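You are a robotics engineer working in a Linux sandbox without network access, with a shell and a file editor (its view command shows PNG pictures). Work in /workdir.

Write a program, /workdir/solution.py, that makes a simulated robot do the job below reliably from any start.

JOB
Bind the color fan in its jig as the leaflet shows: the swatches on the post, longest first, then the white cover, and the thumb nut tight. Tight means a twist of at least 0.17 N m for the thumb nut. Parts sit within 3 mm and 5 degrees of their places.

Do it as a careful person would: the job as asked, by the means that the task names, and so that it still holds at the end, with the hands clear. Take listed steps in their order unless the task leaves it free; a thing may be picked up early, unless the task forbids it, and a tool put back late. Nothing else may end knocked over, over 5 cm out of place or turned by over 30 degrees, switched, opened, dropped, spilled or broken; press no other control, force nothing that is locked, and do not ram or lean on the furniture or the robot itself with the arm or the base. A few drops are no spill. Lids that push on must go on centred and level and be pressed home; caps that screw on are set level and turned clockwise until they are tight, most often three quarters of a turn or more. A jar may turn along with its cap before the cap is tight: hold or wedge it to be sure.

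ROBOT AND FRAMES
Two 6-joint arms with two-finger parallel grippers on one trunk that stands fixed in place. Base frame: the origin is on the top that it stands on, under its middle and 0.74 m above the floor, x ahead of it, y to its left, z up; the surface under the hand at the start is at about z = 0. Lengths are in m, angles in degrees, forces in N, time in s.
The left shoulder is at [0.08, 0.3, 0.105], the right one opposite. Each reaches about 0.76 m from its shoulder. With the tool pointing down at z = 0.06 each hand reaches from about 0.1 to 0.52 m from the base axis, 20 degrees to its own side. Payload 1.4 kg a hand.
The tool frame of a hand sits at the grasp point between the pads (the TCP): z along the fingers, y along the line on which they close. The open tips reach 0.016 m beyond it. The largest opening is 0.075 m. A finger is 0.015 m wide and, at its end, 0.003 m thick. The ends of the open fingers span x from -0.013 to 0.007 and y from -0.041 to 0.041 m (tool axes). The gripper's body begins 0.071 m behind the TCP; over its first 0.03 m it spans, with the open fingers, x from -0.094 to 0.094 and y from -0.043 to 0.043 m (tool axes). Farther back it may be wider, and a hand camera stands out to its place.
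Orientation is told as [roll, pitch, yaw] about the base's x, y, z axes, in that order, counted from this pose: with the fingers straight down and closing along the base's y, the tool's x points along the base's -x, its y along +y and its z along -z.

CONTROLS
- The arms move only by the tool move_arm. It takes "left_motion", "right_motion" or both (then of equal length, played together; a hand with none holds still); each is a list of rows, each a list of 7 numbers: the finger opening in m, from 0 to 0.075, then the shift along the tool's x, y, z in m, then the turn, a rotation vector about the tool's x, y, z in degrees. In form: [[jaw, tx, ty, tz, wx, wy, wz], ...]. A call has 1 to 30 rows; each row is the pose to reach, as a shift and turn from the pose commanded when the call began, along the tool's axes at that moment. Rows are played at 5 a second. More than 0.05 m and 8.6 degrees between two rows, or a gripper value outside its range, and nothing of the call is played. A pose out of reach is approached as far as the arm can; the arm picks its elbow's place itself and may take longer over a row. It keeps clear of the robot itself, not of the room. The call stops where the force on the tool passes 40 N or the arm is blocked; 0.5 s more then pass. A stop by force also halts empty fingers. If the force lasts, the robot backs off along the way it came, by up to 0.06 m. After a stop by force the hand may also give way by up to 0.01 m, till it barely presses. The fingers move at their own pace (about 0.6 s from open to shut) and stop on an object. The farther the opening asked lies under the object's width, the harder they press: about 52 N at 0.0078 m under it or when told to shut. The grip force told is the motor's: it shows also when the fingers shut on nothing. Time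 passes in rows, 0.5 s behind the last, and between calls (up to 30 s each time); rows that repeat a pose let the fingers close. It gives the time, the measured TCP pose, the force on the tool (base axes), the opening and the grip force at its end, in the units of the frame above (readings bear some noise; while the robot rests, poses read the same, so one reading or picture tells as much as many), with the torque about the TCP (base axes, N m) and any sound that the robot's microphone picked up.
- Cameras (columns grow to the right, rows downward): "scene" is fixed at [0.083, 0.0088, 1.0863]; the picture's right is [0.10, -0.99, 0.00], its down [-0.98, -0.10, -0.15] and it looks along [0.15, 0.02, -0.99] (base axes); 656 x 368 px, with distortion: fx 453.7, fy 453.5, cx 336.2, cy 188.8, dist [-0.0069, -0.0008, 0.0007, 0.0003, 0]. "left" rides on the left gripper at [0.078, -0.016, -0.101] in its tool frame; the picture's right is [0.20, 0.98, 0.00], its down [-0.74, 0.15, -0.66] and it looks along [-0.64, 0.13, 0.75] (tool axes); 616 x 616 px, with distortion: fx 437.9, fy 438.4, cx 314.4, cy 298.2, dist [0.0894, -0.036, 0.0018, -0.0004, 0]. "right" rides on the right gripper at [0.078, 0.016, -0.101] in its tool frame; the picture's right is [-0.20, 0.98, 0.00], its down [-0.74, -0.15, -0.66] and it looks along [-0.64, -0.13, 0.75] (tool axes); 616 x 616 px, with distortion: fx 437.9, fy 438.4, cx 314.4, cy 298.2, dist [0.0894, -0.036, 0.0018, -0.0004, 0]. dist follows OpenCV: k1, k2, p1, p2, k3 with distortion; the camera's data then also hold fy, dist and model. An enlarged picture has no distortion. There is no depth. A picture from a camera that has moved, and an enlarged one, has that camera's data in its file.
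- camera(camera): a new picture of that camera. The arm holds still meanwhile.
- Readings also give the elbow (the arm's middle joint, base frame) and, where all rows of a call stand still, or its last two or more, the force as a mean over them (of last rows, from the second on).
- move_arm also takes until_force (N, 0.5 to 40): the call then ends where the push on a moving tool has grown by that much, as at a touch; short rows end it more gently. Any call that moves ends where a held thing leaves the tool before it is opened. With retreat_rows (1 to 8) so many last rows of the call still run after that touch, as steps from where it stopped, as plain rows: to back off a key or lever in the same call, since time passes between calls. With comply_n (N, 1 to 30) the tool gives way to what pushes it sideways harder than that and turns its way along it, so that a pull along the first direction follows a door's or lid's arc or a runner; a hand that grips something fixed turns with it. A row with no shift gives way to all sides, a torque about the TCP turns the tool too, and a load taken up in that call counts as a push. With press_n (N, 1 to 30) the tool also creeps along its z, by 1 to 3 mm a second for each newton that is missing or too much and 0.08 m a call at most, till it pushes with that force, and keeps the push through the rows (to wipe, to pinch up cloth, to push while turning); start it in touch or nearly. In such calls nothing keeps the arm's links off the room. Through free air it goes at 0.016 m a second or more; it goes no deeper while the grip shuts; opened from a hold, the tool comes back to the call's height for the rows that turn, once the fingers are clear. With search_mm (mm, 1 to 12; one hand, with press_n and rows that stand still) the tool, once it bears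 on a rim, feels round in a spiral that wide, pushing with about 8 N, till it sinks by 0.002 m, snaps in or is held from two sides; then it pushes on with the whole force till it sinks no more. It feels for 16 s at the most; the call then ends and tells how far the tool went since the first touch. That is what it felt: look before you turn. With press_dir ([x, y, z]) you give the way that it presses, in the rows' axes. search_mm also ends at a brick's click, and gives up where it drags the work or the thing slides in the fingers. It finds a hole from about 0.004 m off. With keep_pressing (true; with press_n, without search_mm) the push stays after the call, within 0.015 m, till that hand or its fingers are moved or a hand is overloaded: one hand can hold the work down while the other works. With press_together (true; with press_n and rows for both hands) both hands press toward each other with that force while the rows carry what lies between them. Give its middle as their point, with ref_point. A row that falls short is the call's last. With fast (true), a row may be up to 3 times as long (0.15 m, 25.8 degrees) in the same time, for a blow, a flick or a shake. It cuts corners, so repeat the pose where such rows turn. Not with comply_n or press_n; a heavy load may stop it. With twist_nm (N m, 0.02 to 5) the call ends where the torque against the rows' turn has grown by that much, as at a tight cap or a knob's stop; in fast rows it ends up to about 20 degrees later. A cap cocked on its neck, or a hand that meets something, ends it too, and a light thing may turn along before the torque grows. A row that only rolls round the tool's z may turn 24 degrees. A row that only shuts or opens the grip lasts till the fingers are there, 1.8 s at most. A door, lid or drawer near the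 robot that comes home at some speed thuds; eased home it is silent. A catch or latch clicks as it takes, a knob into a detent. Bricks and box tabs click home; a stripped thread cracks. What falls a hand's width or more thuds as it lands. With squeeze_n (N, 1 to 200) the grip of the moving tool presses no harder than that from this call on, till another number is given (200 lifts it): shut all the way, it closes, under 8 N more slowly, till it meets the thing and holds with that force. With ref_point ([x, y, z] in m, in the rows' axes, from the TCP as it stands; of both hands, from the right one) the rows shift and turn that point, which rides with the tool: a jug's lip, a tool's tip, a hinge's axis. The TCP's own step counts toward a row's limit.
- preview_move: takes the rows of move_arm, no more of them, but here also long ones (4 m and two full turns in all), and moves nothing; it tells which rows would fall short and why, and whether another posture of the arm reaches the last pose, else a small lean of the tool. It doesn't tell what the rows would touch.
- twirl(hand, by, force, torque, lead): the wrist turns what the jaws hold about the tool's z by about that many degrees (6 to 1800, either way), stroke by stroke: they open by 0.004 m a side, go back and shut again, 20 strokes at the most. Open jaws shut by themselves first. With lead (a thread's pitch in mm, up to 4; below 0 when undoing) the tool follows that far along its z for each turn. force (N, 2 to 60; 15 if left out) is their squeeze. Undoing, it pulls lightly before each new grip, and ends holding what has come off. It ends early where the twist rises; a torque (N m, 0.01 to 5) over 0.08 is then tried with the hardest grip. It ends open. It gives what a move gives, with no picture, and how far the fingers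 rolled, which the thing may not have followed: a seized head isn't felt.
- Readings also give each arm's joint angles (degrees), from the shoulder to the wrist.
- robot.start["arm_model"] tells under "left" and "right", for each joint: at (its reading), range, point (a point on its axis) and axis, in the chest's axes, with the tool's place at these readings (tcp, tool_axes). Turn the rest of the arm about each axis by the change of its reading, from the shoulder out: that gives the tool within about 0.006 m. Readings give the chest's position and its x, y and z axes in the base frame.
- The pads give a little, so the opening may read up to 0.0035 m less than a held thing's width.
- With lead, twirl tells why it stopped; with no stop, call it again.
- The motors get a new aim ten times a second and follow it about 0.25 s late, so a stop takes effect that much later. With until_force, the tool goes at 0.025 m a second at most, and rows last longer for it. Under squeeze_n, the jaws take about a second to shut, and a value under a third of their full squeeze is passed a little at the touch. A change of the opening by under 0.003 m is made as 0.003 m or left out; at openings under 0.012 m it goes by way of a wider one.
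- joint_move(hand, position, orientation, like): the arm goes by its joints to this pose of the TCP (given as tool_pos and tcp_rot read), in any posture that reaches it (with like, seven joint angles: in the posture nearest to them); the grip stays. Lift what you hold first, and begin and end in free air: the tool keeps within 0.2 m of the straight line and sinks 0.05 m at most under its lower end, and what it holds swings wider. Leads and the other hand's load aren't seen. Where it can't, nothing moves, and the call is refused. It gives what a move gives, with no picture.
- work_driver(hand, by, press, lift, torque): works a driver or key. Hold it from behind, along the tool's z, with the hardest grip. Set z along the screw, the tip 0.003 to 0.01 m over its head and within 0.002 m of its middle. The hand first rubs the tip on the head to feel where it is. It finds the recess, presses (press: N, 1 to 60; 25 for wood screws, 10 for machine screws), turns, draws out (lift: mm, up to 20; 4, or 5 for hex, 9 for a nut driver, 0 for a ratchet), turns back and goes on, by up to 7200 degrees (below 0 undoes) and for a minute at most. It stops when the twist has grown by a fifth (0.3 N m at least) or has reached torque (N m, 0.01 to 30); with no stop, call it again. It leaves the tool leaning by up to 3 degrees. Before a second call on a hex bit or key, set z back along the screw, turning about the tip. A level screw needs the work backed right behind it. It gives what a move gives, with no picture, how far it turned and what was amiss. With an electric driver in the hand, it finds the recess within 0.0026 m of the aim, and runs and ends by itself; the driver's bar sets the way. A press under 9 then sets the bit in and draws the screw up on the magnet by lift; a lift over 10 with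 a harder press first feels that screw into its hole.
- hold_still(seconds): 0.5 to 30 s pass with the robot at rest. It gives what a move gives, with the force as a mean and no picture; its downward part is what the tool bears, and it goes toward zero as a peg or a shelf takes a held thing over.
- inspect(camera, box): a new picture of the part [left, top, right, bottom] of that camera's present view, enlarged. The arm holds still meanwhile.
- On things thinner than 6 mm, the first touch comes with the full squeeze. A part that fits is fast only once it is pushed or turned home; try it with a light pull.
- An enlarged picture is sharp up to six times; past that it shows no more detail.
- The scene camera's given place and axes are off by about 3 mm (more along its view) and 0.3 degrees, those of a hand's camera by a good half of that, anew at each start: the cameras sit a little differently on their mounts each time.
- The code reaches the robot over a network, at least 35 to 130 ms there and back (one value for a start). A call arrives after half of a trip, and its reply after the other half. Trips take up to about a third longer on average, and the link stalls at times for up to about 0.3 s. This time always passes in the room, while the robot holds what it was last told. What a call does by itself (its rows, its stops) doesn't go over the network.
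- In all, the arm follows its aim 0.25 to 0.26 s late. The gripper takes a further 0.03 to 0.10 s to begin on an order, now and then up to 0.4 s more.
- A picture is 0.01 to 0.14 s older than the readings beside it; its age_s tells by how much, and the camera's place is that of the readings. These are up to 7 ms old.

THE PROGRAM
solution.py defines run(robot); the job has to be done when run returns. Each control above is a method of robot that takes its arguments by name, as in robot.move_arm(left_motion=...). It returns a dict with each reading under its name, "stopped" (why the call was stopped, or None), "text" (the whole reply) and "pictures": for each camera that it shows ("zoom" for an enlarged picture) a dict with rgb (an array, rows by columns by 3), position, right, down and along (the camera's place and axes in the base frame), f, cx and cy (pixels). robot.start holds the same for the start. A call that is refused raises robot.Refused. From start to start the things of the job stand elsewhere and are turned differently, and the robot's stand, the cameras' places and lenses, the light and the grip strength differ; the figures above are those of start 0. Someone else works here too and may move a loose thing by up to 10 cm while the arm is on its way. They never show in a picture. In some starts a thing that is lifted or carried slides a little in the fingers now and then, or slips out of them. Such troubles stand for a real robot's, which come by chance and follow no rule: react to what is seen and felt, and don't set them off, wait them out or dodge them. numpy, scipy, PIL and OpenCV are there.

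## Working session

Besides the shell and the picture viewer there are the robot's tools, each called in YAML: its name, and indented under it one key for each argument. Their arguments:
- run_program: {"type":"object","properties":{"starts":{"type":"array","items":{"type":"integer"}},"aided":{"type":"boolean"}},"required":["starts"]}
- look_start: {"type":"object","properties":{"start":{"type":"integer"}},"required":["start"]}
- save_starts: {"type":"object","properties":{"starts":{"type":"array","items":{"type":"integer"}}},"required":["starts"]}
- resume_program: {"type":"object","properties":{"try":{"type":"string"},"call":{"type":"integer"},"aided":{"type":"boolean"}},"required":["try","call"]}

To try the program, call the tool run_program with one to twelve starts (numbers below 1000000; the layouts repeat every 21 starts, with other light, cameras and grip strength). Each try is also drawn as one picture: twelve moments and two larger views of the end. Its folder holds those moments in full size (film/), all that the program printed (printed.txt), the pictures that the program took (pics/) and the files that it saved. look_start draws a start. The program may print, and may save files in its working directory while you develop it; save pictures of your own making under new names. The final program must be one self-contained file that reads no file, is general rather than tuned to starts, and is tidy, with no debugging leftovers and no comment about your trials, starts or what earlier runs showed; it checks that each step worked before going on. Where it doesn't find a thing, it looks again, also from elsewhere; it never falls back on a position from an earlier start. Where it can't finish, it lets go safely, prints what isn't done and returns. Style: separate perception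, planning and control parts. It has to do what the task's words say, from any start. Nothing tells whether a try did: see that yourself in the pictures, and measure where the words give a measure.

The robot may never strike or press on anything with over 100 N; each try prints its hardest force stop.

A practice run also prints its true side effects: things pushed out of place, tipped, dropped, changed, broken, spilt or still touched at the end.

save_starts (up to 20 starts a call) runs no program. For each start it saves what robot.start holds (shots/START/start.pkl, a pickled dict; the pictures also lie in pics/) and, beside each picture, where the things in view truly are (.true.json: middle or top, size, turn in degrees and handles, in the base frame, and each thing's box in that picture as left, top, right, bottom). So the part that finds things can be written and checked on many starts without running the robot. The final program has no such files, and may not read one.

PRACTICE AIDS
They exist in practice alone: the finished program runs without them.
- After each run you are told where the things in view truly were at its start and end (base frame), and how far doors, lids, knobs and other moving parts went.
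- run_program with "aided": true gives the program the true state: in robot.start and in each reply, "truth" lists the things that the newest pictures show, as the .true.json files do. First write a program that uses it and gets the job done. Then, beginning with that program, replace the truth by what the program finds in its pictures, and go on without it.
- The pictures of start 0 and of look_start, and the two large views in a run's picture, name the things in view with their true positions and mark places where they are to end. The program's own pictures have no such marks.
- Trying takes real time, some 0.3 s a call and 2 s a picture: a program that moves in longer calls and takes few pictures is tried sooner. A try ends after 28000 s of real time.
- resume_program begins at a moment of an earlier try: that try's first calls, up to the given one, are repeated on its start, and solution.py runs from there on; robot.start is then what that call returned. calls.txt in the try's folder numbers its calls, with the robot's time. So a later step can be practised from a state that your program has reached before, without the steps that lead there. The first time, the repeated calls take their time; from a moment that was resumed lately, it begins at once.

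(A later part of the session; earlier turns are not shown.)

run_program:
  starts: [2,4]
  aided: true

```text
start 2: the program ran to its end; ended at 90 s after 57 calls; force stops 0; side effects: cf back is still touched; picture: runs/018_start2/film.png
truly, at the start (base frame, m): red swatch middle [0.224, -0.334, 0.014], turned -111.0 degrees; orange swatch middle [0.313, 0.153, 0.014], turned -94.0 degrees; yellow swatch middle [0.178, 0.162, 0.014], turned -94.0 degrees; green swatch middle [0.288, -0.358, 0.014], turned -111.0 degrees; blue swatch middle [0.245, 0.158, 0.014], turned -94.0 degrees; fan front cover middle [0.161, -0.31, 0.014], turned -111.0 degrees; thumb nut middle [0.459, -0.017, 0.008], turned 5.0 degrees; drying rest middle [0.224, -0.334, 0.006], turned -111.0 degrees; drying rest middle [0.245, 0.158, 0.006], turned -94.0 degrees; fan back cover middle [0.318, -0.1, 0.028], turned -90.0 degrees; fan leaflet middle [0.616, -0.053, 0.133], turned -98.0 degrees
truly, at the end (base frame, m): red swatch middle [0.224, -0.334, 0.014], turned -111.0 degrees; orange swatch middle [0.313, 0.153, 0.014], turned -94.0 degrees; yellow swatch middle [0.178, 0.162, 0.014], turned -94.0 degrees; green swatch middle [0.288, -0.358, 0.014], turned -111.0 degrees; blue swatch middle [0.245, 0.158, 0.014], turned -94.0 degrees; thumb nut middle [0.312, -0.011, 0.022], turned -45.0 degrees; fan back cover middle [0.317, -0.101, 0.028], turned -90.0 degrees; drying rest middle [0.245, 0.158, 0.006], turned -94.0 degrees; fan leaflet middle [0.616, -0.053, 0.133], turned -98.0 degrees; drying rest middle [0.224, -0.334, 0.006], turned -111.0 degrees
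#55 {'by': 720, 'lead': 1, 'torque': 0.25} the jaws are shut, and hold nothing ['clock: 89.8', 'fingers rolled: 0.0', 'strokes: 0', 'stopped: the jaws are shut, and hold nothing'] [  5.20   0.85  38.5  nut [  6.79   2.33  38.71 | -1.57  0.07 105.25] 0.17 br 1/11 en 4/25 si 3/10
real time 385

start 4: the program ran to its end; ended at 195 s after 61 calls; force stops 0; side effects: cf back is still touched; picture: runs/018_start4/film.png
truly, at the start (base frame, m): red swatch middle [0.296, -0.379, 0.014], turned -92.0 degrees; orange swatch middle [0.219, 0.166, 0.014], turned -60.0 degrees; yellow swatch middle [0.101, 0.099, 0.014], turned -60.0 degrees; green swatch middle [0.364, -0.382, 0.014], turned -92.0 degrees; blue swatch middle [0.16, 0.132, 0.014], turned -60.0 degrees; fan front cover middle [0.228, -0.377, 0.014], turned -92.0 degrees; thumb nut middle [0.115, -0.146, 0.008], turned -82.0 degrees; drying rest middle [0.296, -0.379, 0.006], turned -92.0 degrees; fan back cover middle [0.268, -0.1, 0.028], turned -90.0 degrees; fan leaflet middle [0.562, -0.035, 0.133], turned -103.0 degrees; drying rest middle [0.16, 0.132, 0.006], turned -60.0 degrees
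truly, at the end (base frame, m): orange swatch middle [0.219, 0.166, 0.014], turned -60.0 degrees; yellow swatch middle [0.101, 0.099, 0.014], turned -60.0 degrees; green swatch middle [0.364, -0.382, 0.014], turned -92.0 degrees; blue swatch middle [0.16, 0.132, 0.014], turned -60.0 degrees; thumb nut middle [0.267, 0.059, 0.008], turned -119.0 degrees; fan back cover middle [0.268, -0.099, 0.028], turned -90.0 degrees; drying rest middle [0.16, 0.132, 0.006], turned -60.0 degrees; fan leaflet middle [0.562, -0.035, 0.133], turned -103.0 degrees; drying rest middle [0.296, -0.379, 0.006], turned -92.0 degrees
#59 {'by': 720, 'lead': 1, 'torque': 0.25} the jaws are shut, and hold nothing ['clock: 194.4', 'fingers rolled: 0.0', 'strokes: 0', 'stopped: the jaws are shut, and hold nothing'] [ 12.69   0.63  16.  nut [ 13.80   1.54  17.26 | -3.35 -6.43 15.05] 0.18 br 0/10 en 3/19 si 5/16
real time 647
```

```bash
cd /workdir/runs; for s in 2 4; do grep -v "^overview" 018_start$s/log.txt | cut -c1-290; grep twirl 018_start$s/calls.log | cut -c1-300; ls 018_start$s/p*.png | wc -l; done
```

```text
#12 PLAN thumb nut right x0 h70 p-0 r0 d-4.0 
 calibrated right p0 0.95 en 77/77 pi 26/32 po 68/75 si 90/90 [ -5.18   3.50   0.28 |  0.04  0.66  3.34]
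 locate p1 (459 -22 -7.2 y0.1 l4.3) 0.97 br 16/16 en 34/36 ho 24/24 si 19/20
 follow (459 -23 -7.3 y0.0 l4.0) tips [ 1.7 -0.9 27. ] p2 0.86 br 19/20 en 30/36 ho 24/24 si 13/20
 follow (458 -23 -8.2 y0.0 l4.3) tips [-0.9  1.   8.9] p3 0.75 br 17/21 en 23/36 ho 19/24 si 17/20
 follow (459 -24 -8.4 y0.0 l4.5) tips [-0.8  1.3  7.4] p4 0.70 br 16/21 en 24/36 ho 19/24 si 12/20
 follow (459 -25 -8.3 y-0.0 l4.7) tips [-0.7  1.3  7.3] p5 0.77 br 17/21 en 25/36 ho 22/24 si 14/20
 follow (458 -24 -9.8 y0.0 l5.2) tips [-0.8  1.8  8.1] p6 0.72 br 16/21 en 25/36 ho 19/24 si 13/20
 follow (459 -25 -9.1 y-0.0 l5.2) tips [-0.7  1.6  7.8] p7 0.71 br 15/21 en 21/36 ho 21/24 si 15/20
 held [ -3.36  -1.44  24.58 depth -8.2 p9 0.78 br 13/15 en 11/16 ho 22/24 si 12/19
 #39 post [  0.16   0.03  68.07 | -0.08  1.15 -160.08] lag [0. 0. 0.] held [-3.4 -1.4 24.6] jig [-0.4  0.6 -0.2] | p10 0.80 br 12/13 en 11/16 ho 19/24 si 15/18 | p10 0.97 en 46/46 pi 30/32 po 68/71 si 62/64
 #41 post [ -1.42   1.08  57.77 | -0.03  0.54 -159.85] lag [1.3 0.8 0.5] held [-3.4 -1.4 24.6] jig [ 0.3  0.9 -0.5] | p11 0.78 br 14/14 en 11/16 ho 18/24 si 13/18 | p11 0.96 en 45/45 pi 30/32 po 63/66 si 58/62
 #43 post [ -0.53  -1.54  49.30 | -0.08 -0.31 -159.87] lag [-0.3  0.7 -0.1] held [-3.4 -1.4 24.6] jig [ 0.4  0.9 -0.3] | p12 0.86 br 12/13 en 11/15 ho 19/24 si 18/18 | p12 0.95 en 43/43 pi 30/32 po 60/63 si 57/62
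 #44 nudged [ -0.80  -0.60  41.21 | -0.22 -0.08 -159.86] lag [-0.3  1.3  1.1]
STATE 44
#46 {'by': 120, 'lead': 1} the grip shut on nothing ['clock: 82.7', 'fingers rolled: 100.0', 'strokes: 2', 'stopped: the grip shut on nothing'] [  5.10   0.86  38.59 | -3.40  1.40 105.21] lag [0. 0. 0.] gap 0.0
  nut [  6.39   3.29  37.92 | -4.66 -0.82 105.25] 0.20 br 2/11 en 5/24 si 2/10
#49 {'by': 360, 'lead': 1} the jaws are shut, and hold nothing ['clock: 85.0', 'fingers rolled: 0.0', 'strokes: 0', 'stopped: the jaws are shut, and hold nothing'] [  5.10   0.86  38.59 | -3.40  1.40 105.21] lag [0. 0. 0.] gap 0.0
  nut [  4.58   0.01  38.55 | -0.91  3.46 105.14] 0.15 br 1/12 en 4/26 si 2/10
#52 {'by': 360, 'lead': 1, 'torque': 0.25} the jaws are shut, and hold nothing ['clock: 87.5', 'fingers rolled: 0.0', 'strokes: 0', 'stopped: the jaws are shut, and hold nothing'] [  5.20   0.85  38.59 | -3.40  1.40 105.21] lag [0. 0. 0.] gap 0.0
  nut [  5.63   1.28  37.21 | -0.17  0.80 105.24] 0.23 br 3/11 en 5/26 si 3/10
#55 {'by': 720, 'lead': 1, 'torque': 0.25} the jaws are shut, and hold nothing ['clock: 89.8', 'fingers rolled: 0.0', 'strokes: 0', 'stopped: the jaws are shut, and hold nothing'] [  5.20   0.85  38.59 | -3.40  1.40 105.21] lag [0. 0. 0.] gap 0.0
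  nut [  6.79   2.33  38.71 | -1.57  0.07 105.25] 0.17 br 1/11 en 4/25 si 3/10
real time 385
108.4 46 82.7 twirl r  {'hand': 'right', 'force': 15, 'by': 120, 'lead': 1} -> [318.8, -25.2, 63.5] [-1.6, 2.4, -51.5] F [1.0, 0.4, 0.1] T [-0.04, 0.06, 0.03] q [39.0, 25.0, 88.5, 68.1, 87.6, 90.4] 0.0 44.1 the grip shut on nothing fingers rolled: 100.0 | strokes: 2
10.9 49 85.0 twirl r  {'hand': 'right', 'force': 15, 'by': 360, 'lead': 1} -> [318.8, -25.2, 63.5] [-1.6, 2.4, -51.5] F [0.3, 0.9, 0.2] T [-0.03, 0.01, 0.0] q [39.0, 25.0, 88.5, 68.1, 87.6, 90.4] 0.0 43.7 the jaws are shut, and hold nothing fingers rolled: 0.0 | strokes: 0
10.8 52 87.5 twirl r  {'hand': 'right', 'force': 15, 'by': 360, 'lead': 1, 'torque': 0.25} -> [318.8, -25.3, 63.5] [-1.6, 2.4, -51.5] F [1.4, 0.3, 1.6] T [-0.06, 0.03, 0.0] q [39.0, 25.0, 88.5, 68.1, 87.6, 90.4] 0.0 43.8 the jaws are shut, and hold nothing fingers rolled: 0.0 | strokes: 0
 9.8 55 89.8 twirl r  {'hand': 'right', 'force': 15, 'by': 720, 'lead': 1, 'torque': 0.25} -> [318.8, -25.3, 63.5] [-1.6, 2.4, -51.5] F [1.2, 0.7, 0.9] T [-0.01, 0.0, 0.0] q [39.0, 25.0, 88.5, 68.1, 87.6, 90.4] 0.0 43.4 the jaws are shut, and hold nothing fingers rolled: 0.0 | strokes: 0
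22
#16 PLAN thumb nut right x0 h0 p-0 r0 d-4.0 
 calibrated right p0 0.97 en 77/77 pi 30/32 po 64/71 si 87/87 [ -1.70   2.16   0.70 | -1.76  1.00  1.71]
 locate p1 (117 -145 -3.3 y0.1 l3.3) 0.92 br 16/16 en 30/36 ho 24/24 si 18/20
 follow (116 -144 -1.3 y0.0 l1.1) tips [-0.1 -0.6 28. ] p2 0.74 br 7/19 en 24/36 ho 24/24 si 18/20
 follow (117 -144 -1.2 y0.0 l1.8) tips [-1.1  0.7 12.1] p3 0.77 br 14/20 en 23/36 ho 24/24 si 16/20
 follow (117 -144 -1.2 y0.0 l2.1) tips [-0.1  0.5  5.3] p4 0.75 br 16/21 en 21/36 ho 24/24 si 15/20
 follow (117 -144 -1.2 y0.0 l2.2) tips [-0.1  0.6  5.3] p5 0.79 br 17/21 en 22/36 ho 24/24 si 17/20
 follow (118 -144 -1.3 y0.0 l2.2) tips [-0.1  0.6  5.4] p6 0.77 br 17/21 en 21/36 ho 24/24 si 16/20
 follow (118 -144 -1.3 y0.0 l2.2) tips [-0.1  0.6  5.4] p7 0.79 br 18/21 en 22/36 ho 24/24 si 16/20
 held [ -2.95  -0.89  24.75 depth -8.5 p9 0.73 br 12/15 en 23/33 ho 18/24 si 2/3
 #43 post [ -1.03  -2.43  63.99 | -0.18 -1.04 139.92] lag [0. 0. 0.] held [-3.  -0.9 24.7] jig [-0.5  0.4  0.4] | p10 0.93 br 13/14 en 27/31 ho 24/24 si 4/4 | p10 0.97 en 39/40 pi 24/26 po 58/60 si 64/64
 #45 post [ -0.72   1.06  58.41 |  0.31 -0.45 139.87] lag [0.8 1.1 1.3] held [-3.  -0.9 24.7] jig [-0.9  0.1  0.3] | p11 0.92 br 12/14 en 27/31 ho 24/24 si 4/4 | p11 0.98 en 42/42 pi 17/19 po 58/59 si 61/61
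 #47 post [  0.46   0.66  51.45 | -0.11  0.08 139.93] lag [0.9 0.3 2.9] held [-3.  -0.9 24.7] jig [-0.7 -0.2  0.5] | p12 0.90 br 12/14 en 27/31 ho 23/24 si 4/4 | p12 0.98 en 42/42 pi 23/25 po 56/58 si 62/62
 #48 nudged [ -0.74   0.82  39.53 |  0.01  0.04 139.93] lag [1.4 1.3 2.5]
STATE 48
#50 {'by': 120, 'lead': 1} the grip shut on nothing ['clock: 101.8', 'fingers rolled: 100.0', 'strokes: 2', 'stopped: the grip shut on nothing'] [  4.69  -0.15  29.60 | -2.22 -5.86 16.30] lag [0. 0. 0.] gap 4.6
  nut [  6.06   6.77  27.70 |  0.23 -8.38 16.46] 0.31 br 2/9 en 3/20 si 7/10
#53 {'by': 360, 'lead': 1} None ['clock: 175.0', 'fingers rolled: 3.0', 'strokes: 3'] [  8.78   1.62  20.39 | -2.87 -5.83 15.32] lag [0. 0. 0.] gap 74.5
  nut [ -1.19  -5.15  17.26 | -8.10 -9.72 15.12] 0.08 br 1/18 en 3/36 ho 2/24 si 2/20
#56 {'by': 360, 'lead': 1, 'torque': 0.25} the grip shut on nothing ['clock: 192.0', 'fingers rolled: 0.0', 'strokes: 0', 'stopped: the grip shut on nothing'] [ 12.70   0.63  16.81 | -3.59 -6.34 15.03] lag [0. 0. 0.] gap 0.0
  nut [ 13.10   1.97  16.65 | -2.10 -6.32 15.12] 0.17 br 0/12 en 3/19 si 5/16
#59 {'by': 720, 'lead': 1, 'torque': 0.25} the jaws are shut, and hold nothing ['clock: 194.4', 'fingers rolled: 0.0', 'strokes: 0', 'stopped: the jaws are shut, and hold nothing'] [ 12.69   0.63  16.91 | -3.59 -6.34 15.03] lag [0. 0. 0.] gap 0.0
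  nut [ 13.80   1.54  17.26 | -3.35 -6.43 15.05] 0.18 br 0/10 en 3/19 si 5/16
real time 647
179.0 50 101.8 twirl r  {'hand': 'right', 'force': 15, 'by': 120, 'lead': 1} -> [268.5, -26.8, 55.5] [-5.1, -0.1, -72.1] F [0.1, -0.3, 0.7] T [0.04, 0.01, 0.02] q [45.0, 16.6, 101.6, 66.4, 87.8, 117.0] 4.6 15.5 the grip shut on nothing fingers rolled: 100.0 | strokes: 2
207.6 53 175.0 twirl r  {'hand': 'right', 'force': 15, 'by': 360, 'lead': 1} -> [270.5, -30.7, 46.3] [-5.7, 0.0, -73.1] F [0.6, -1.1, -0.4] T [-0.03, -0.02, 0.13] q [44.2, 17.2, 103.0, 64.8, 87.4, 117.2] 74.5 0.0  fingers rolled: 3.0 | strokes: 3
35.2 56 192.0 twirl r  {'hand': 'right', 'force': 15, 'by': 360, 'lead': 1, 'torque': 0.25} -> [269.7, -34.3, 42.7] [-6.5, -0.4, -73.4] F [-0.9, -1.4, -1.3] T [0.07, -0.01, -0.03] q [43.8, 17.5, 103.6, 65.0, 87.4, 117.1] 0.0 0.3 the grip shut on nothing fingers rolled: 0.0 | strokes: 0
 6.1 59 194.4 twirl r  {'hand': 'right', 'force': 15, 'by': 720, 'lead': 1, 'torque': 0.25} -> [269.7, -34.3, 42.8] [-6.5, -0.4, -73.4] F [-1.6, -1.7, 0.1] T [0.07, -0.04, -0.02] q [43.8, 17.5, 103.5, 65.0, 87.4, 117.1] 0.0 0.4 the jaws are shut, and hold nothing fingers rolled: 0.0 | strokes: 0
22
```

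```bash
cd /workdir; ls dev; wc -l dev/p*.py; ls runs | tail -30
```

```text
b.sh
build.sh
cal1.pkl
dbg.py
e1.py
e2.py
e3.py
e4.py
e5.py
e6.py
e7.py
ed.py
kin.py
mont.py
p1_common.py
p1b_shapes.py
p2_fit.py
p3_outline.py
p3b_map.py
p4_arm.py
p5_plan.py
p6_hand.py
p7_job.py
reach.py
rect.py
trace.py
v.py
w1.py
w2.py
x1.py
x2.py
x3.py
x4.py
x5.py
x6.py
x7.py
x8.py
xbase.py
y1.py
y10.py
y2.py
y3.py
y4.py
y5.py
y6.py
y7.py
y8.py
y9.py
z1.py
z2.py
z3.py
zoomlog.py
   99 dev/p1_common.py
   75 dev/p1b_shapes.py
  178 dev/p2_fit.py
  317 dev/p3_outline.py
  175 dev/p3b_map.py
  113 dev/p4_arm.py
  276 dev/p5_plan.py
  152 dev/p6_hand.py
  317 dev/p7_job.py
 1702 total
006_start9
007_start10
007_start11
007_start12
007_start13
007_start14
007_start15
007_start16
007_start17
007_start18
007_start19
008_start0
009_start0
010_start0
011_start0
012_start0
013_start0
014_start0
015_start0
015_start19
015_start3
015_start5
016_start0
016_start19
017_start0
017_start19
017_start3
017_start5
018_start2
018_start4
```

```bash
cd /workdir/dev; cat p1_common.py p1b_shapes.py p2_fit.py
```

```text
"""Bind a color fan: swatches and cover onto the post of the jig, then the thumb nut.

The file has four parts: geometry, perception, planning and control.
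Lengths are in metres; angles are in degrees where nothing else is said.
Poses are 4 x 4 matrices; a_in_b is the pose of a in the frame of b.
"""
import functools
import itertools
from collections import namedtuple

import cv2
import numpy as np
from scipy.spatial.transform import Rotation

# --------------------------------------------------------------------------------------
# Geometry
# --------------------------------------------------------------------------------------

X, Y, Z = np.eye(3)
FINGERS_DOWN = np.diag([-1.0, 1.0, -1.0, 1.0])


def frame(rotation=np.eye(3), position=(0, 0, 0)):
    pose = np.eye(4)
    pose[:3, :3], pose[:3, 3] = rotation, position
    return pose


def shift(x=0.0, y=0.0, z=0.0):
    return frame(position=(x, y, z))


def turn(axis, degrees):
    return frame(Rotation.from_rotvec(np.asarray(axis) * np.radians(degrees)).as_matrix())


def flat(position, yaw):
    """A level pose."""
    return shift(*position) @ turn(Z, yaw)


def inverse(pose):
    return frame(pose[:3, :3].T, -pose[:3, :3].T @ pose[:3, 3])


def carry(pose, points):
    return np.asarray(points) @ pose[:3, :3].T + pose[:3, 3]


def from_step(step):
    """The pose given by a shift and a rotation vector in radians."""
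    return frame(Rotation.from_rotvec(step[3:]).as_matrix(), step[:3])


def to_step(pose):
    return np.r_[pose[:3, 3], Rotation.from_matrix(pose[:3, :3]).as_rotvec()]


def gap_between(a, b):
    """Distance and angle between two poses."""
    step = to_step(inverse(a) @ b)
    return np.linalg.norm(step[:3]), np.degrees(np.linalg.norm(step[3:]))


def blend(a, b, share):
    return a @ from_step(to_step(inverse(a) @ b) * share)


def yaw_of(pose):
    return np.degrees(np.arctan2(pose[1, 0], pose[0, 0]))


def lean_of(pose):
    """Angle between the pose's z and the vertical."""
    return np.degrees(np.arccos(np.clip(pose[2, 2], -1, 1)))


def wrap(degrees):
    return (degrees + 180) % 360 - 180


def unit(vectors):
    return vectors / np.maximum(np.linalg.norm(vectors, axis=-1, keepdims=True), 1e-12)


def box_corners(xs, ys, zs):
    return np.array(list(itertools.product(xs, ys, zs)), float)


def circle(radius, count=24):
    angles = np.linspace(0, 2 * np.pi, count, endpoint=False)
    return radius * np.c_[np.cos(angles), np.sin(angles), np.zeros(count)]


def spread(position, tilt, yaw):
    """Covariance of a pose: position in metres (one number or three), angles in degrees."""
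    return np.diag(np.r_[np.ones(3) * position, np.radians([tilt, tilt, yaw])] ** 2)


# --------------------------------------------------------------------------------------
# Geometry: the shapes of the things and of the hand
# --------------------------------------------------------------------------------------

# A part is a rounded prism. Its frame sits on its underside, on the axis of its hole, with x
# toward its label; `back` is the way from the hole to the nearer end, `seat` its place's height.
Part = namedtuple("Part", "name colour length back width height corner seat")
SWATCHES = [Part(name, name.split()[0], length, 0.017, 0.034, 0.004, 0.006, 0.014 + 0.004 * i)
            for i, (name, length) in enumerate([
                ("red swatch", 0.170), ("orange swatch", 0.156), ("yellow swatch", 0.142),
                ("green swatch", 0.128), ("blue swatch", 0.114), ("white cover", 0.100)])]
COVER = SWATCHES[-1]
NUT = Part("thumb nut", "brass", 0.025, 0.0125, 0.025, 0.015, 0.0125, 0.038)
PARTS = SWATCHES + [NUT]
HOLE_RADIUS = 0.0033

# The jig's frame sits on the table under the post, with x toward the labels.
PLATE_X, PLATE_Y, PLATE_TOP, PLATE_BEVEL = (-0.040, 0.190), 0.045, 0.010, 0.0012
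POCKET_X, POCKET_Y, POCKET_TOP = (-0.01755, 0.1676), 0.01755, 0.0134
SCREWS = [np.array([x, y, 0.0107]) for x in (-0.030, 0.180) for y in (-0.035, 0.035)]
PINS = [np.array([0.072, y, 0.0]) for y in (-0.0215, 0.0215)]
PIN_RADIUS, PIN_TOP, PIN_TOP_RADIUS = 0.004, 0.043, 0.00205
POST_RADIUS, POST_TOP = 0.003, 0.046
POST_STEP = 0.036   # here the shank ends and the thinner thread begins

# The rails of a drying rest cross under a swatch, this far to either side of its middle.
RAIL_OFFSET, RAIL_WIDTH, RAIL_TOP = 0.030, 0.010, 0.012

# The leaflet's frame sits at the middle of its foot, with x toward its back.
LEAFLET_WIDTH, LEAFLET_TOP, LEAFLET_DEPTH = 0.42, (0.138, 0.265), 0.195

# Cross-sections of a finger in the tool's frame: z, the two ends in x, the thickness.
FINGER = np.array([(0.016, -0.0055, 0.0055, 0.003), (-0.010, -0.027, 0.007, 0.007),
                   (-0.035, -0.050, 0.009, 0.017), (-0.050, -0.075, 0.010, 0.026),
                   (-0.062, -0.085, 0.010, 0.028)])
TIP = FINGER[0, 0]
WIDE_OPEN = 0.075


def rim_of(part, pitch=0.002):
    """Points round a part's underside, and the outward directions there."""
    x0, x1 = part.corner - part.back, part.length - part.back - part.corner
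    y = part.width / 2 - part.corner
    centres = np.array([(x1, y, 0), (x0, y, 0), (x0, -y, 0), (x1, -y, 0)])
    count = max(2, int(np.pi / 2 * part.corner / pitch * 1.5))
    arcs = np.roll(circle(1.0, 8 * count), -1, 0)[::2].reshape(4, count, 3)
    points, outward = [], []
    for start, end, arc, side in zip(centres, np.roll(centres, -1, 0), arcs, (Y, -X, -Y, X)):
        count = int(np.linalg.norm(end - start) / pitch + 0.5)
        line = start + (np.arange(count)[:, None] + 0.5) / max(count, 1) * (end - start)
        points += [start + part.corner * arc, line + part.corner * side]
        outward += [arc, np.tile(side, (count, 1))]
    return np.vstack(points), np.vstack(outward)


def body_of(part):
    rim = rim_of(part, 0.006)[0]
    return np.vstack([rim, rim + part.height * Z])


def leaflet_body():
    section = [(0, 0), LEAFLET_TOP, (LEAFLET_DEPTH, 0)]
    return np.array([(x, side * LEAFLET_WIDTH / 2, z) for x, z in section for side in (-1, 1)])


def gripper_bodies(gap):
    """Convex bodies, in the tool's frame, that cover the fingers and their slide."""
    bodies = [box_corners((-0.090, 0.008), np.linspace(-0.045, 0.045, 5), (-0.066, -0.080))]
    for side in (-1, 1):
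        rings = [box_corners((x0, x1), side * (gap / 2 + np.array([0, thick])), (z,))
                 for z, x0, x1, thick in FINGER]
        bodies += [np.vstack(pair) for pair in zip(rings, rings[1:])]
    return bodies


# --------------------------------------------------------------------------------------
# Perception: pictures and the fitting of outlines
# --------------------------------------------------------------------------------------

class Picture:
    """A picture with its camera; `hidden` marks the pixels that the robot itself covers."""

    def __init__(self, data):
        self.rgb = np.ascontiguousarray(data["rgb"], np.float32)
        axes = np.array([data["right"], data["down"], data["along"]]).T
        self.pose = frame(Rotation.from_matrix(axes).as_matrix(), data["position"])
        self.focal = np.array([data["f"], data.get("fy", data["f"])])
        self.centre = np.array([data["cx"], data["cy"]])
        self.dist = data.get("dist")
        self.hidden = np.zeros(self.rgb.shape[:2], np.uint8)

    def pixels(self, points):
        """Where points, given in the camera's frame, appear."""
        xy = points[..., :2] / np.maximum(points[..., 2:], 1e-3)
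        if self.dist is not None:
            k1, k2, p1, p2, k3 = self.dist
            x, y = xy[..., 0], xy[..., 1]
            r2 = np.minimum(x * x + y * y, 1.5)
            gain = 1 + r2 * (k1 + r2 * (k2 + r2 * k3))
            xy = np.stack([x * gain + 2 * p1 * x * y + p2 * (r2 + 2 * x * x),
                           y * gain + p1 * (r2 + 2 * y * y) + 2 * p2 * x * y], -1)
        return np.clip(xy * self.focal + self.centre, -2e4, 2e4)

    def colours(self, pixels):
        grid = pixels.reshape(len(pixels), -1, 2).astype(np.float32)
        found = cv2.remap(self.rgb, grid, None, cv2.INTER_LINEAR, borderMode=cv2.BORDER_REPLICATE)
        return found.reshape(pixels.shape[:-1] + (3,))

    def shows(self, pixels, hidden=None):
        hidden = self.hidden if hidden is None else hidden
        u, v = np.moveaxis(np.rint(pixels).astype(int), -1, 0)
        height, width = hidden.shape
        inside = (u >= 1) & (v >= 1) & (u < width - 1) & (v < height - 1)
        return inside & (hidden[np.clip(v, 0, height - 1), np.clip(u, 0, width - 1)] == 0)

    def table_colour(self):
        """The middle one of the picture's greyish colours."""
        colours = self.rgb[::4, ::4][self.hidden[::4, ::4] == 0]
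        high, low = colours.max(1), colours.min(1)
        grey = colours[(high > 50) & (low > 0.66 * high)]
        return np.median(grey, 0) if len(grey) > 100 else np.full(3, 128.0)

    def hide(self, bodies, margin):
        """Mark convex bodies, given in the map's frame, as hidden."""
        self.hidden = self.covered_by([carry(inverse(self.pose), b) for b in bodies], margin)

    def covered_by(self, bodies, margin=0.0):
        """`hidden` with convex bodies added, each given by points in the camera's frame."""
        mask = self.hidden.copy()
        for body in bodies:
            body = body[body[:, 2] > 0.01]
            if len(body) < 3:
                continue
            hull = cv2.convexHull(np.rint(self.pixels(body)).astype(np.int32))
            cv2.fillConvexPoly(mask, hull, 1)
            width = int(2 * margin * self.focal[0] / body[:, 2].mean())
            if width:
                cv2.polylines(mask, [hull], True, 1, min(width, 200))
        return mask


# Points on edges, with the edge's direction and the way from the inside to the outside.
# `measure` turns colours into a number that falls by about one across such an edge.
Edges = namedtuple("Edges", "name points along outward measure")
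Fit = namedtuple("Fit", "pose covariance found expected")


def ring_edges(name, centre, radius, measure, inward=False, count=16):
    outward = circle(1.0, count)
    return Edges(name, centre + radius * outward, np.cross(Z, outward),
                 -outward if inward else outward, measure)


def line_edges(name, start, end, outward, measure, pitch=0.002):
    start, end = np.array(start, float), np.array(end, float)
    count = max(2, int(np.linalg.norm(end - start) / pitch + 0.3))
    points = start + (np.arange(count)[:, None] + 0.5) / count * (end - start)
    return Edges(name, points, np.tile(unit(end - start), (count, 1)),
                 np.tile(outward, (count, 1)), measure)


def some_edges(edges, keep):
    return edges._replace(points=edges.points[keep], along=edges.along[keep],
                          outward=edges.outward[keep])


def trace_edges(picture, pose, edges, reach, hidden):
    """Search across each edge point, `reach` metres to either side, for the edge in the picture.

    Returns the points in view, the edge's pixels, its normals and which were found.
    """
    points = carry(pose, edges.points)
    pixels = picture.pixels(points)
    along = unit(picture.pixels(carry(pose, edges.points + 1e-4 * edges.along)) - pixels)
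    normal = along[:, ::-1] * [1, -1]
    outward = picture.pixels(carry(pose, edges.points + 1e-4 * edges.outward)) - pixels
    normal *= np.where(np.sum(normal * outward, 1) < 0, -1, 1)[:, None]
    seen = (points[:, 2] > 0.02) & picture.shows(pixels + 4 * normal, hidden) \
        & picture.shows(pixels - 4 * normal, hidden)
    if not seen.any():
        return None
    pixels, along, normal = pixels[seen], along[seen], normal[seen]
    width = np.clip(reach * picture.focal[0] / points[seen, 2], 1.5, 60)[:, None]
    steps = np.arange(-np.ceil(width.max()) - 4, np.ceil(width.max()) + 4.1, 0.5)
    across = pixels[:, None] + steps[:, None] * normal[:, None]
    colours = np.mean([picture.colours(across + k * along[:, None]) for k in (-1.5, 0, 1.5)], 0)
    offsets = np.arange(-3, 3.1, 0.5)
    kernel = -offsets * np.exp(-0.5 * (offsets / 1.2) ** 2)
    kernel /= kernel[kernel > 0].sum()
    fall = cv2.filter2D(edges.measure(colours).astype(np.float32), -1, kernel[None],
                        borderType=cv2.BORDER_REPLICATE)
    peak = np.zeros(fall.shape, bool)
    peak[:, 1:-1] = (fall[:, 1:-1] >= fall[:, :-2]) & (fall[:, 1:-1] > fall[:, 2:])
    usable = peak & (np.abs(steps) <= width) & picture.shows(across, hidden)
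    rating = np.where(usable, fall * np.exp(-0.5 * (steps / width) ** 2), 0)
    best = np.clip(rating.argmax(1), 1, len(steps) - 2)
    rows = np.arange(len(best))
    before, top, after = (fall[rows, best + k] for k in (-1, 0, 1))
    fine = 0.25 * (before - after) / np.minimum(before - 2 * top + after, -1e-6)
    where = steps[best] + np.clip(fine, -0.5, 0.5)
    found = (rating[rows, best] > 0) & (top > 0.15)
    return edges.points[seen], pixels + where[:, None] * normal, normal, found


def fit_outline(picture, outline, prior, covariance, reaches, bodies=(), hidden=None, start=None):
    """The pose of a thing in the camera's frame that lays its edges on those in the picture.

    `outline(eye, reach)` gives the edges as seen from the point `eye` of the thing's frame;
    `bodies` are convex bodies in that frame which hide some of them.
    """
    pose = prior if start is None else start
    belief = np.linalg.inv(covariance)
    result = Fit(pose, covariance, {}, {})
    for reach in reaches:
        mask = picture.covered_by([carry(pose, body) for body in bodies], 0.0007)
        if hidden is not None:
            mask |= hidden
        traced = [(edges.name, trace_edges(picture, pose, edges, reach, mask))
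                  for edges in outline(inverse(pose)[:3, 3], reach) if len(edges.points)]
        traced = [(name, trace) for name, trace in traced if trace is not None]
        if not traced:
            break
        names = np.concatenate([[name] * len(trace[0]) for name, trace in traced])
        points, pixels, normal, found = (np.concatenate(c) for c in zip(*[t for _, t in traced]))
        per_metre = picture.focal[0] / carry(pose, points)[:, 2]

        def misses(guess):
            return np.sum((picture.pixels(carry(guess, points)) - pixels) * normal, 1)

        for share in (1.0, 0.6, 0.4, 0.3, 0.25):
            miss = misses(pose)
            slopes = np.array([misses(pose @ from_step(s * 1e-5)) - miss
                               for s in np.eye(6)]).T / 1e-5
            scale = np.maximum(share * reach * per_metre, 0.7)
            weight = found / (1 + (miss / scale) ** 2) ** 2 / np.maximum(0.5 * scale, 1.0) ** 2
            knowledge = belief + slopes.T @ (slopes * weight[:, None])
            pull = belief @ to_step(inverse(prior) @ pose) + slopes.T @ (weight * miss)
            pose = pose @ from_step(-np.linalg.solve(knowledge, pull))
        good = found & (np.abs(misses(pose)) < np.maximum(0.0004 * per_metre, 1.0))
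        kinds = sorted(set(names))
        result = Fit(pose, np.linalg.inv(knowledge),
                     {kind: int(good[names == kind].sum()) for kind in kinds},
                     {kind: int((names == kind).sum()) for kind in kinds})
    return result


def agreement(fit, *kinds):
    """The share of the expected edge points that were found where the fit puts them."""
    kinds = kinds or fit.expected
    return sum(fit.found.get(k, 0) for k in kinds) / max(1, sum(fit.expected.get(k, 0) for k in kinds))
```

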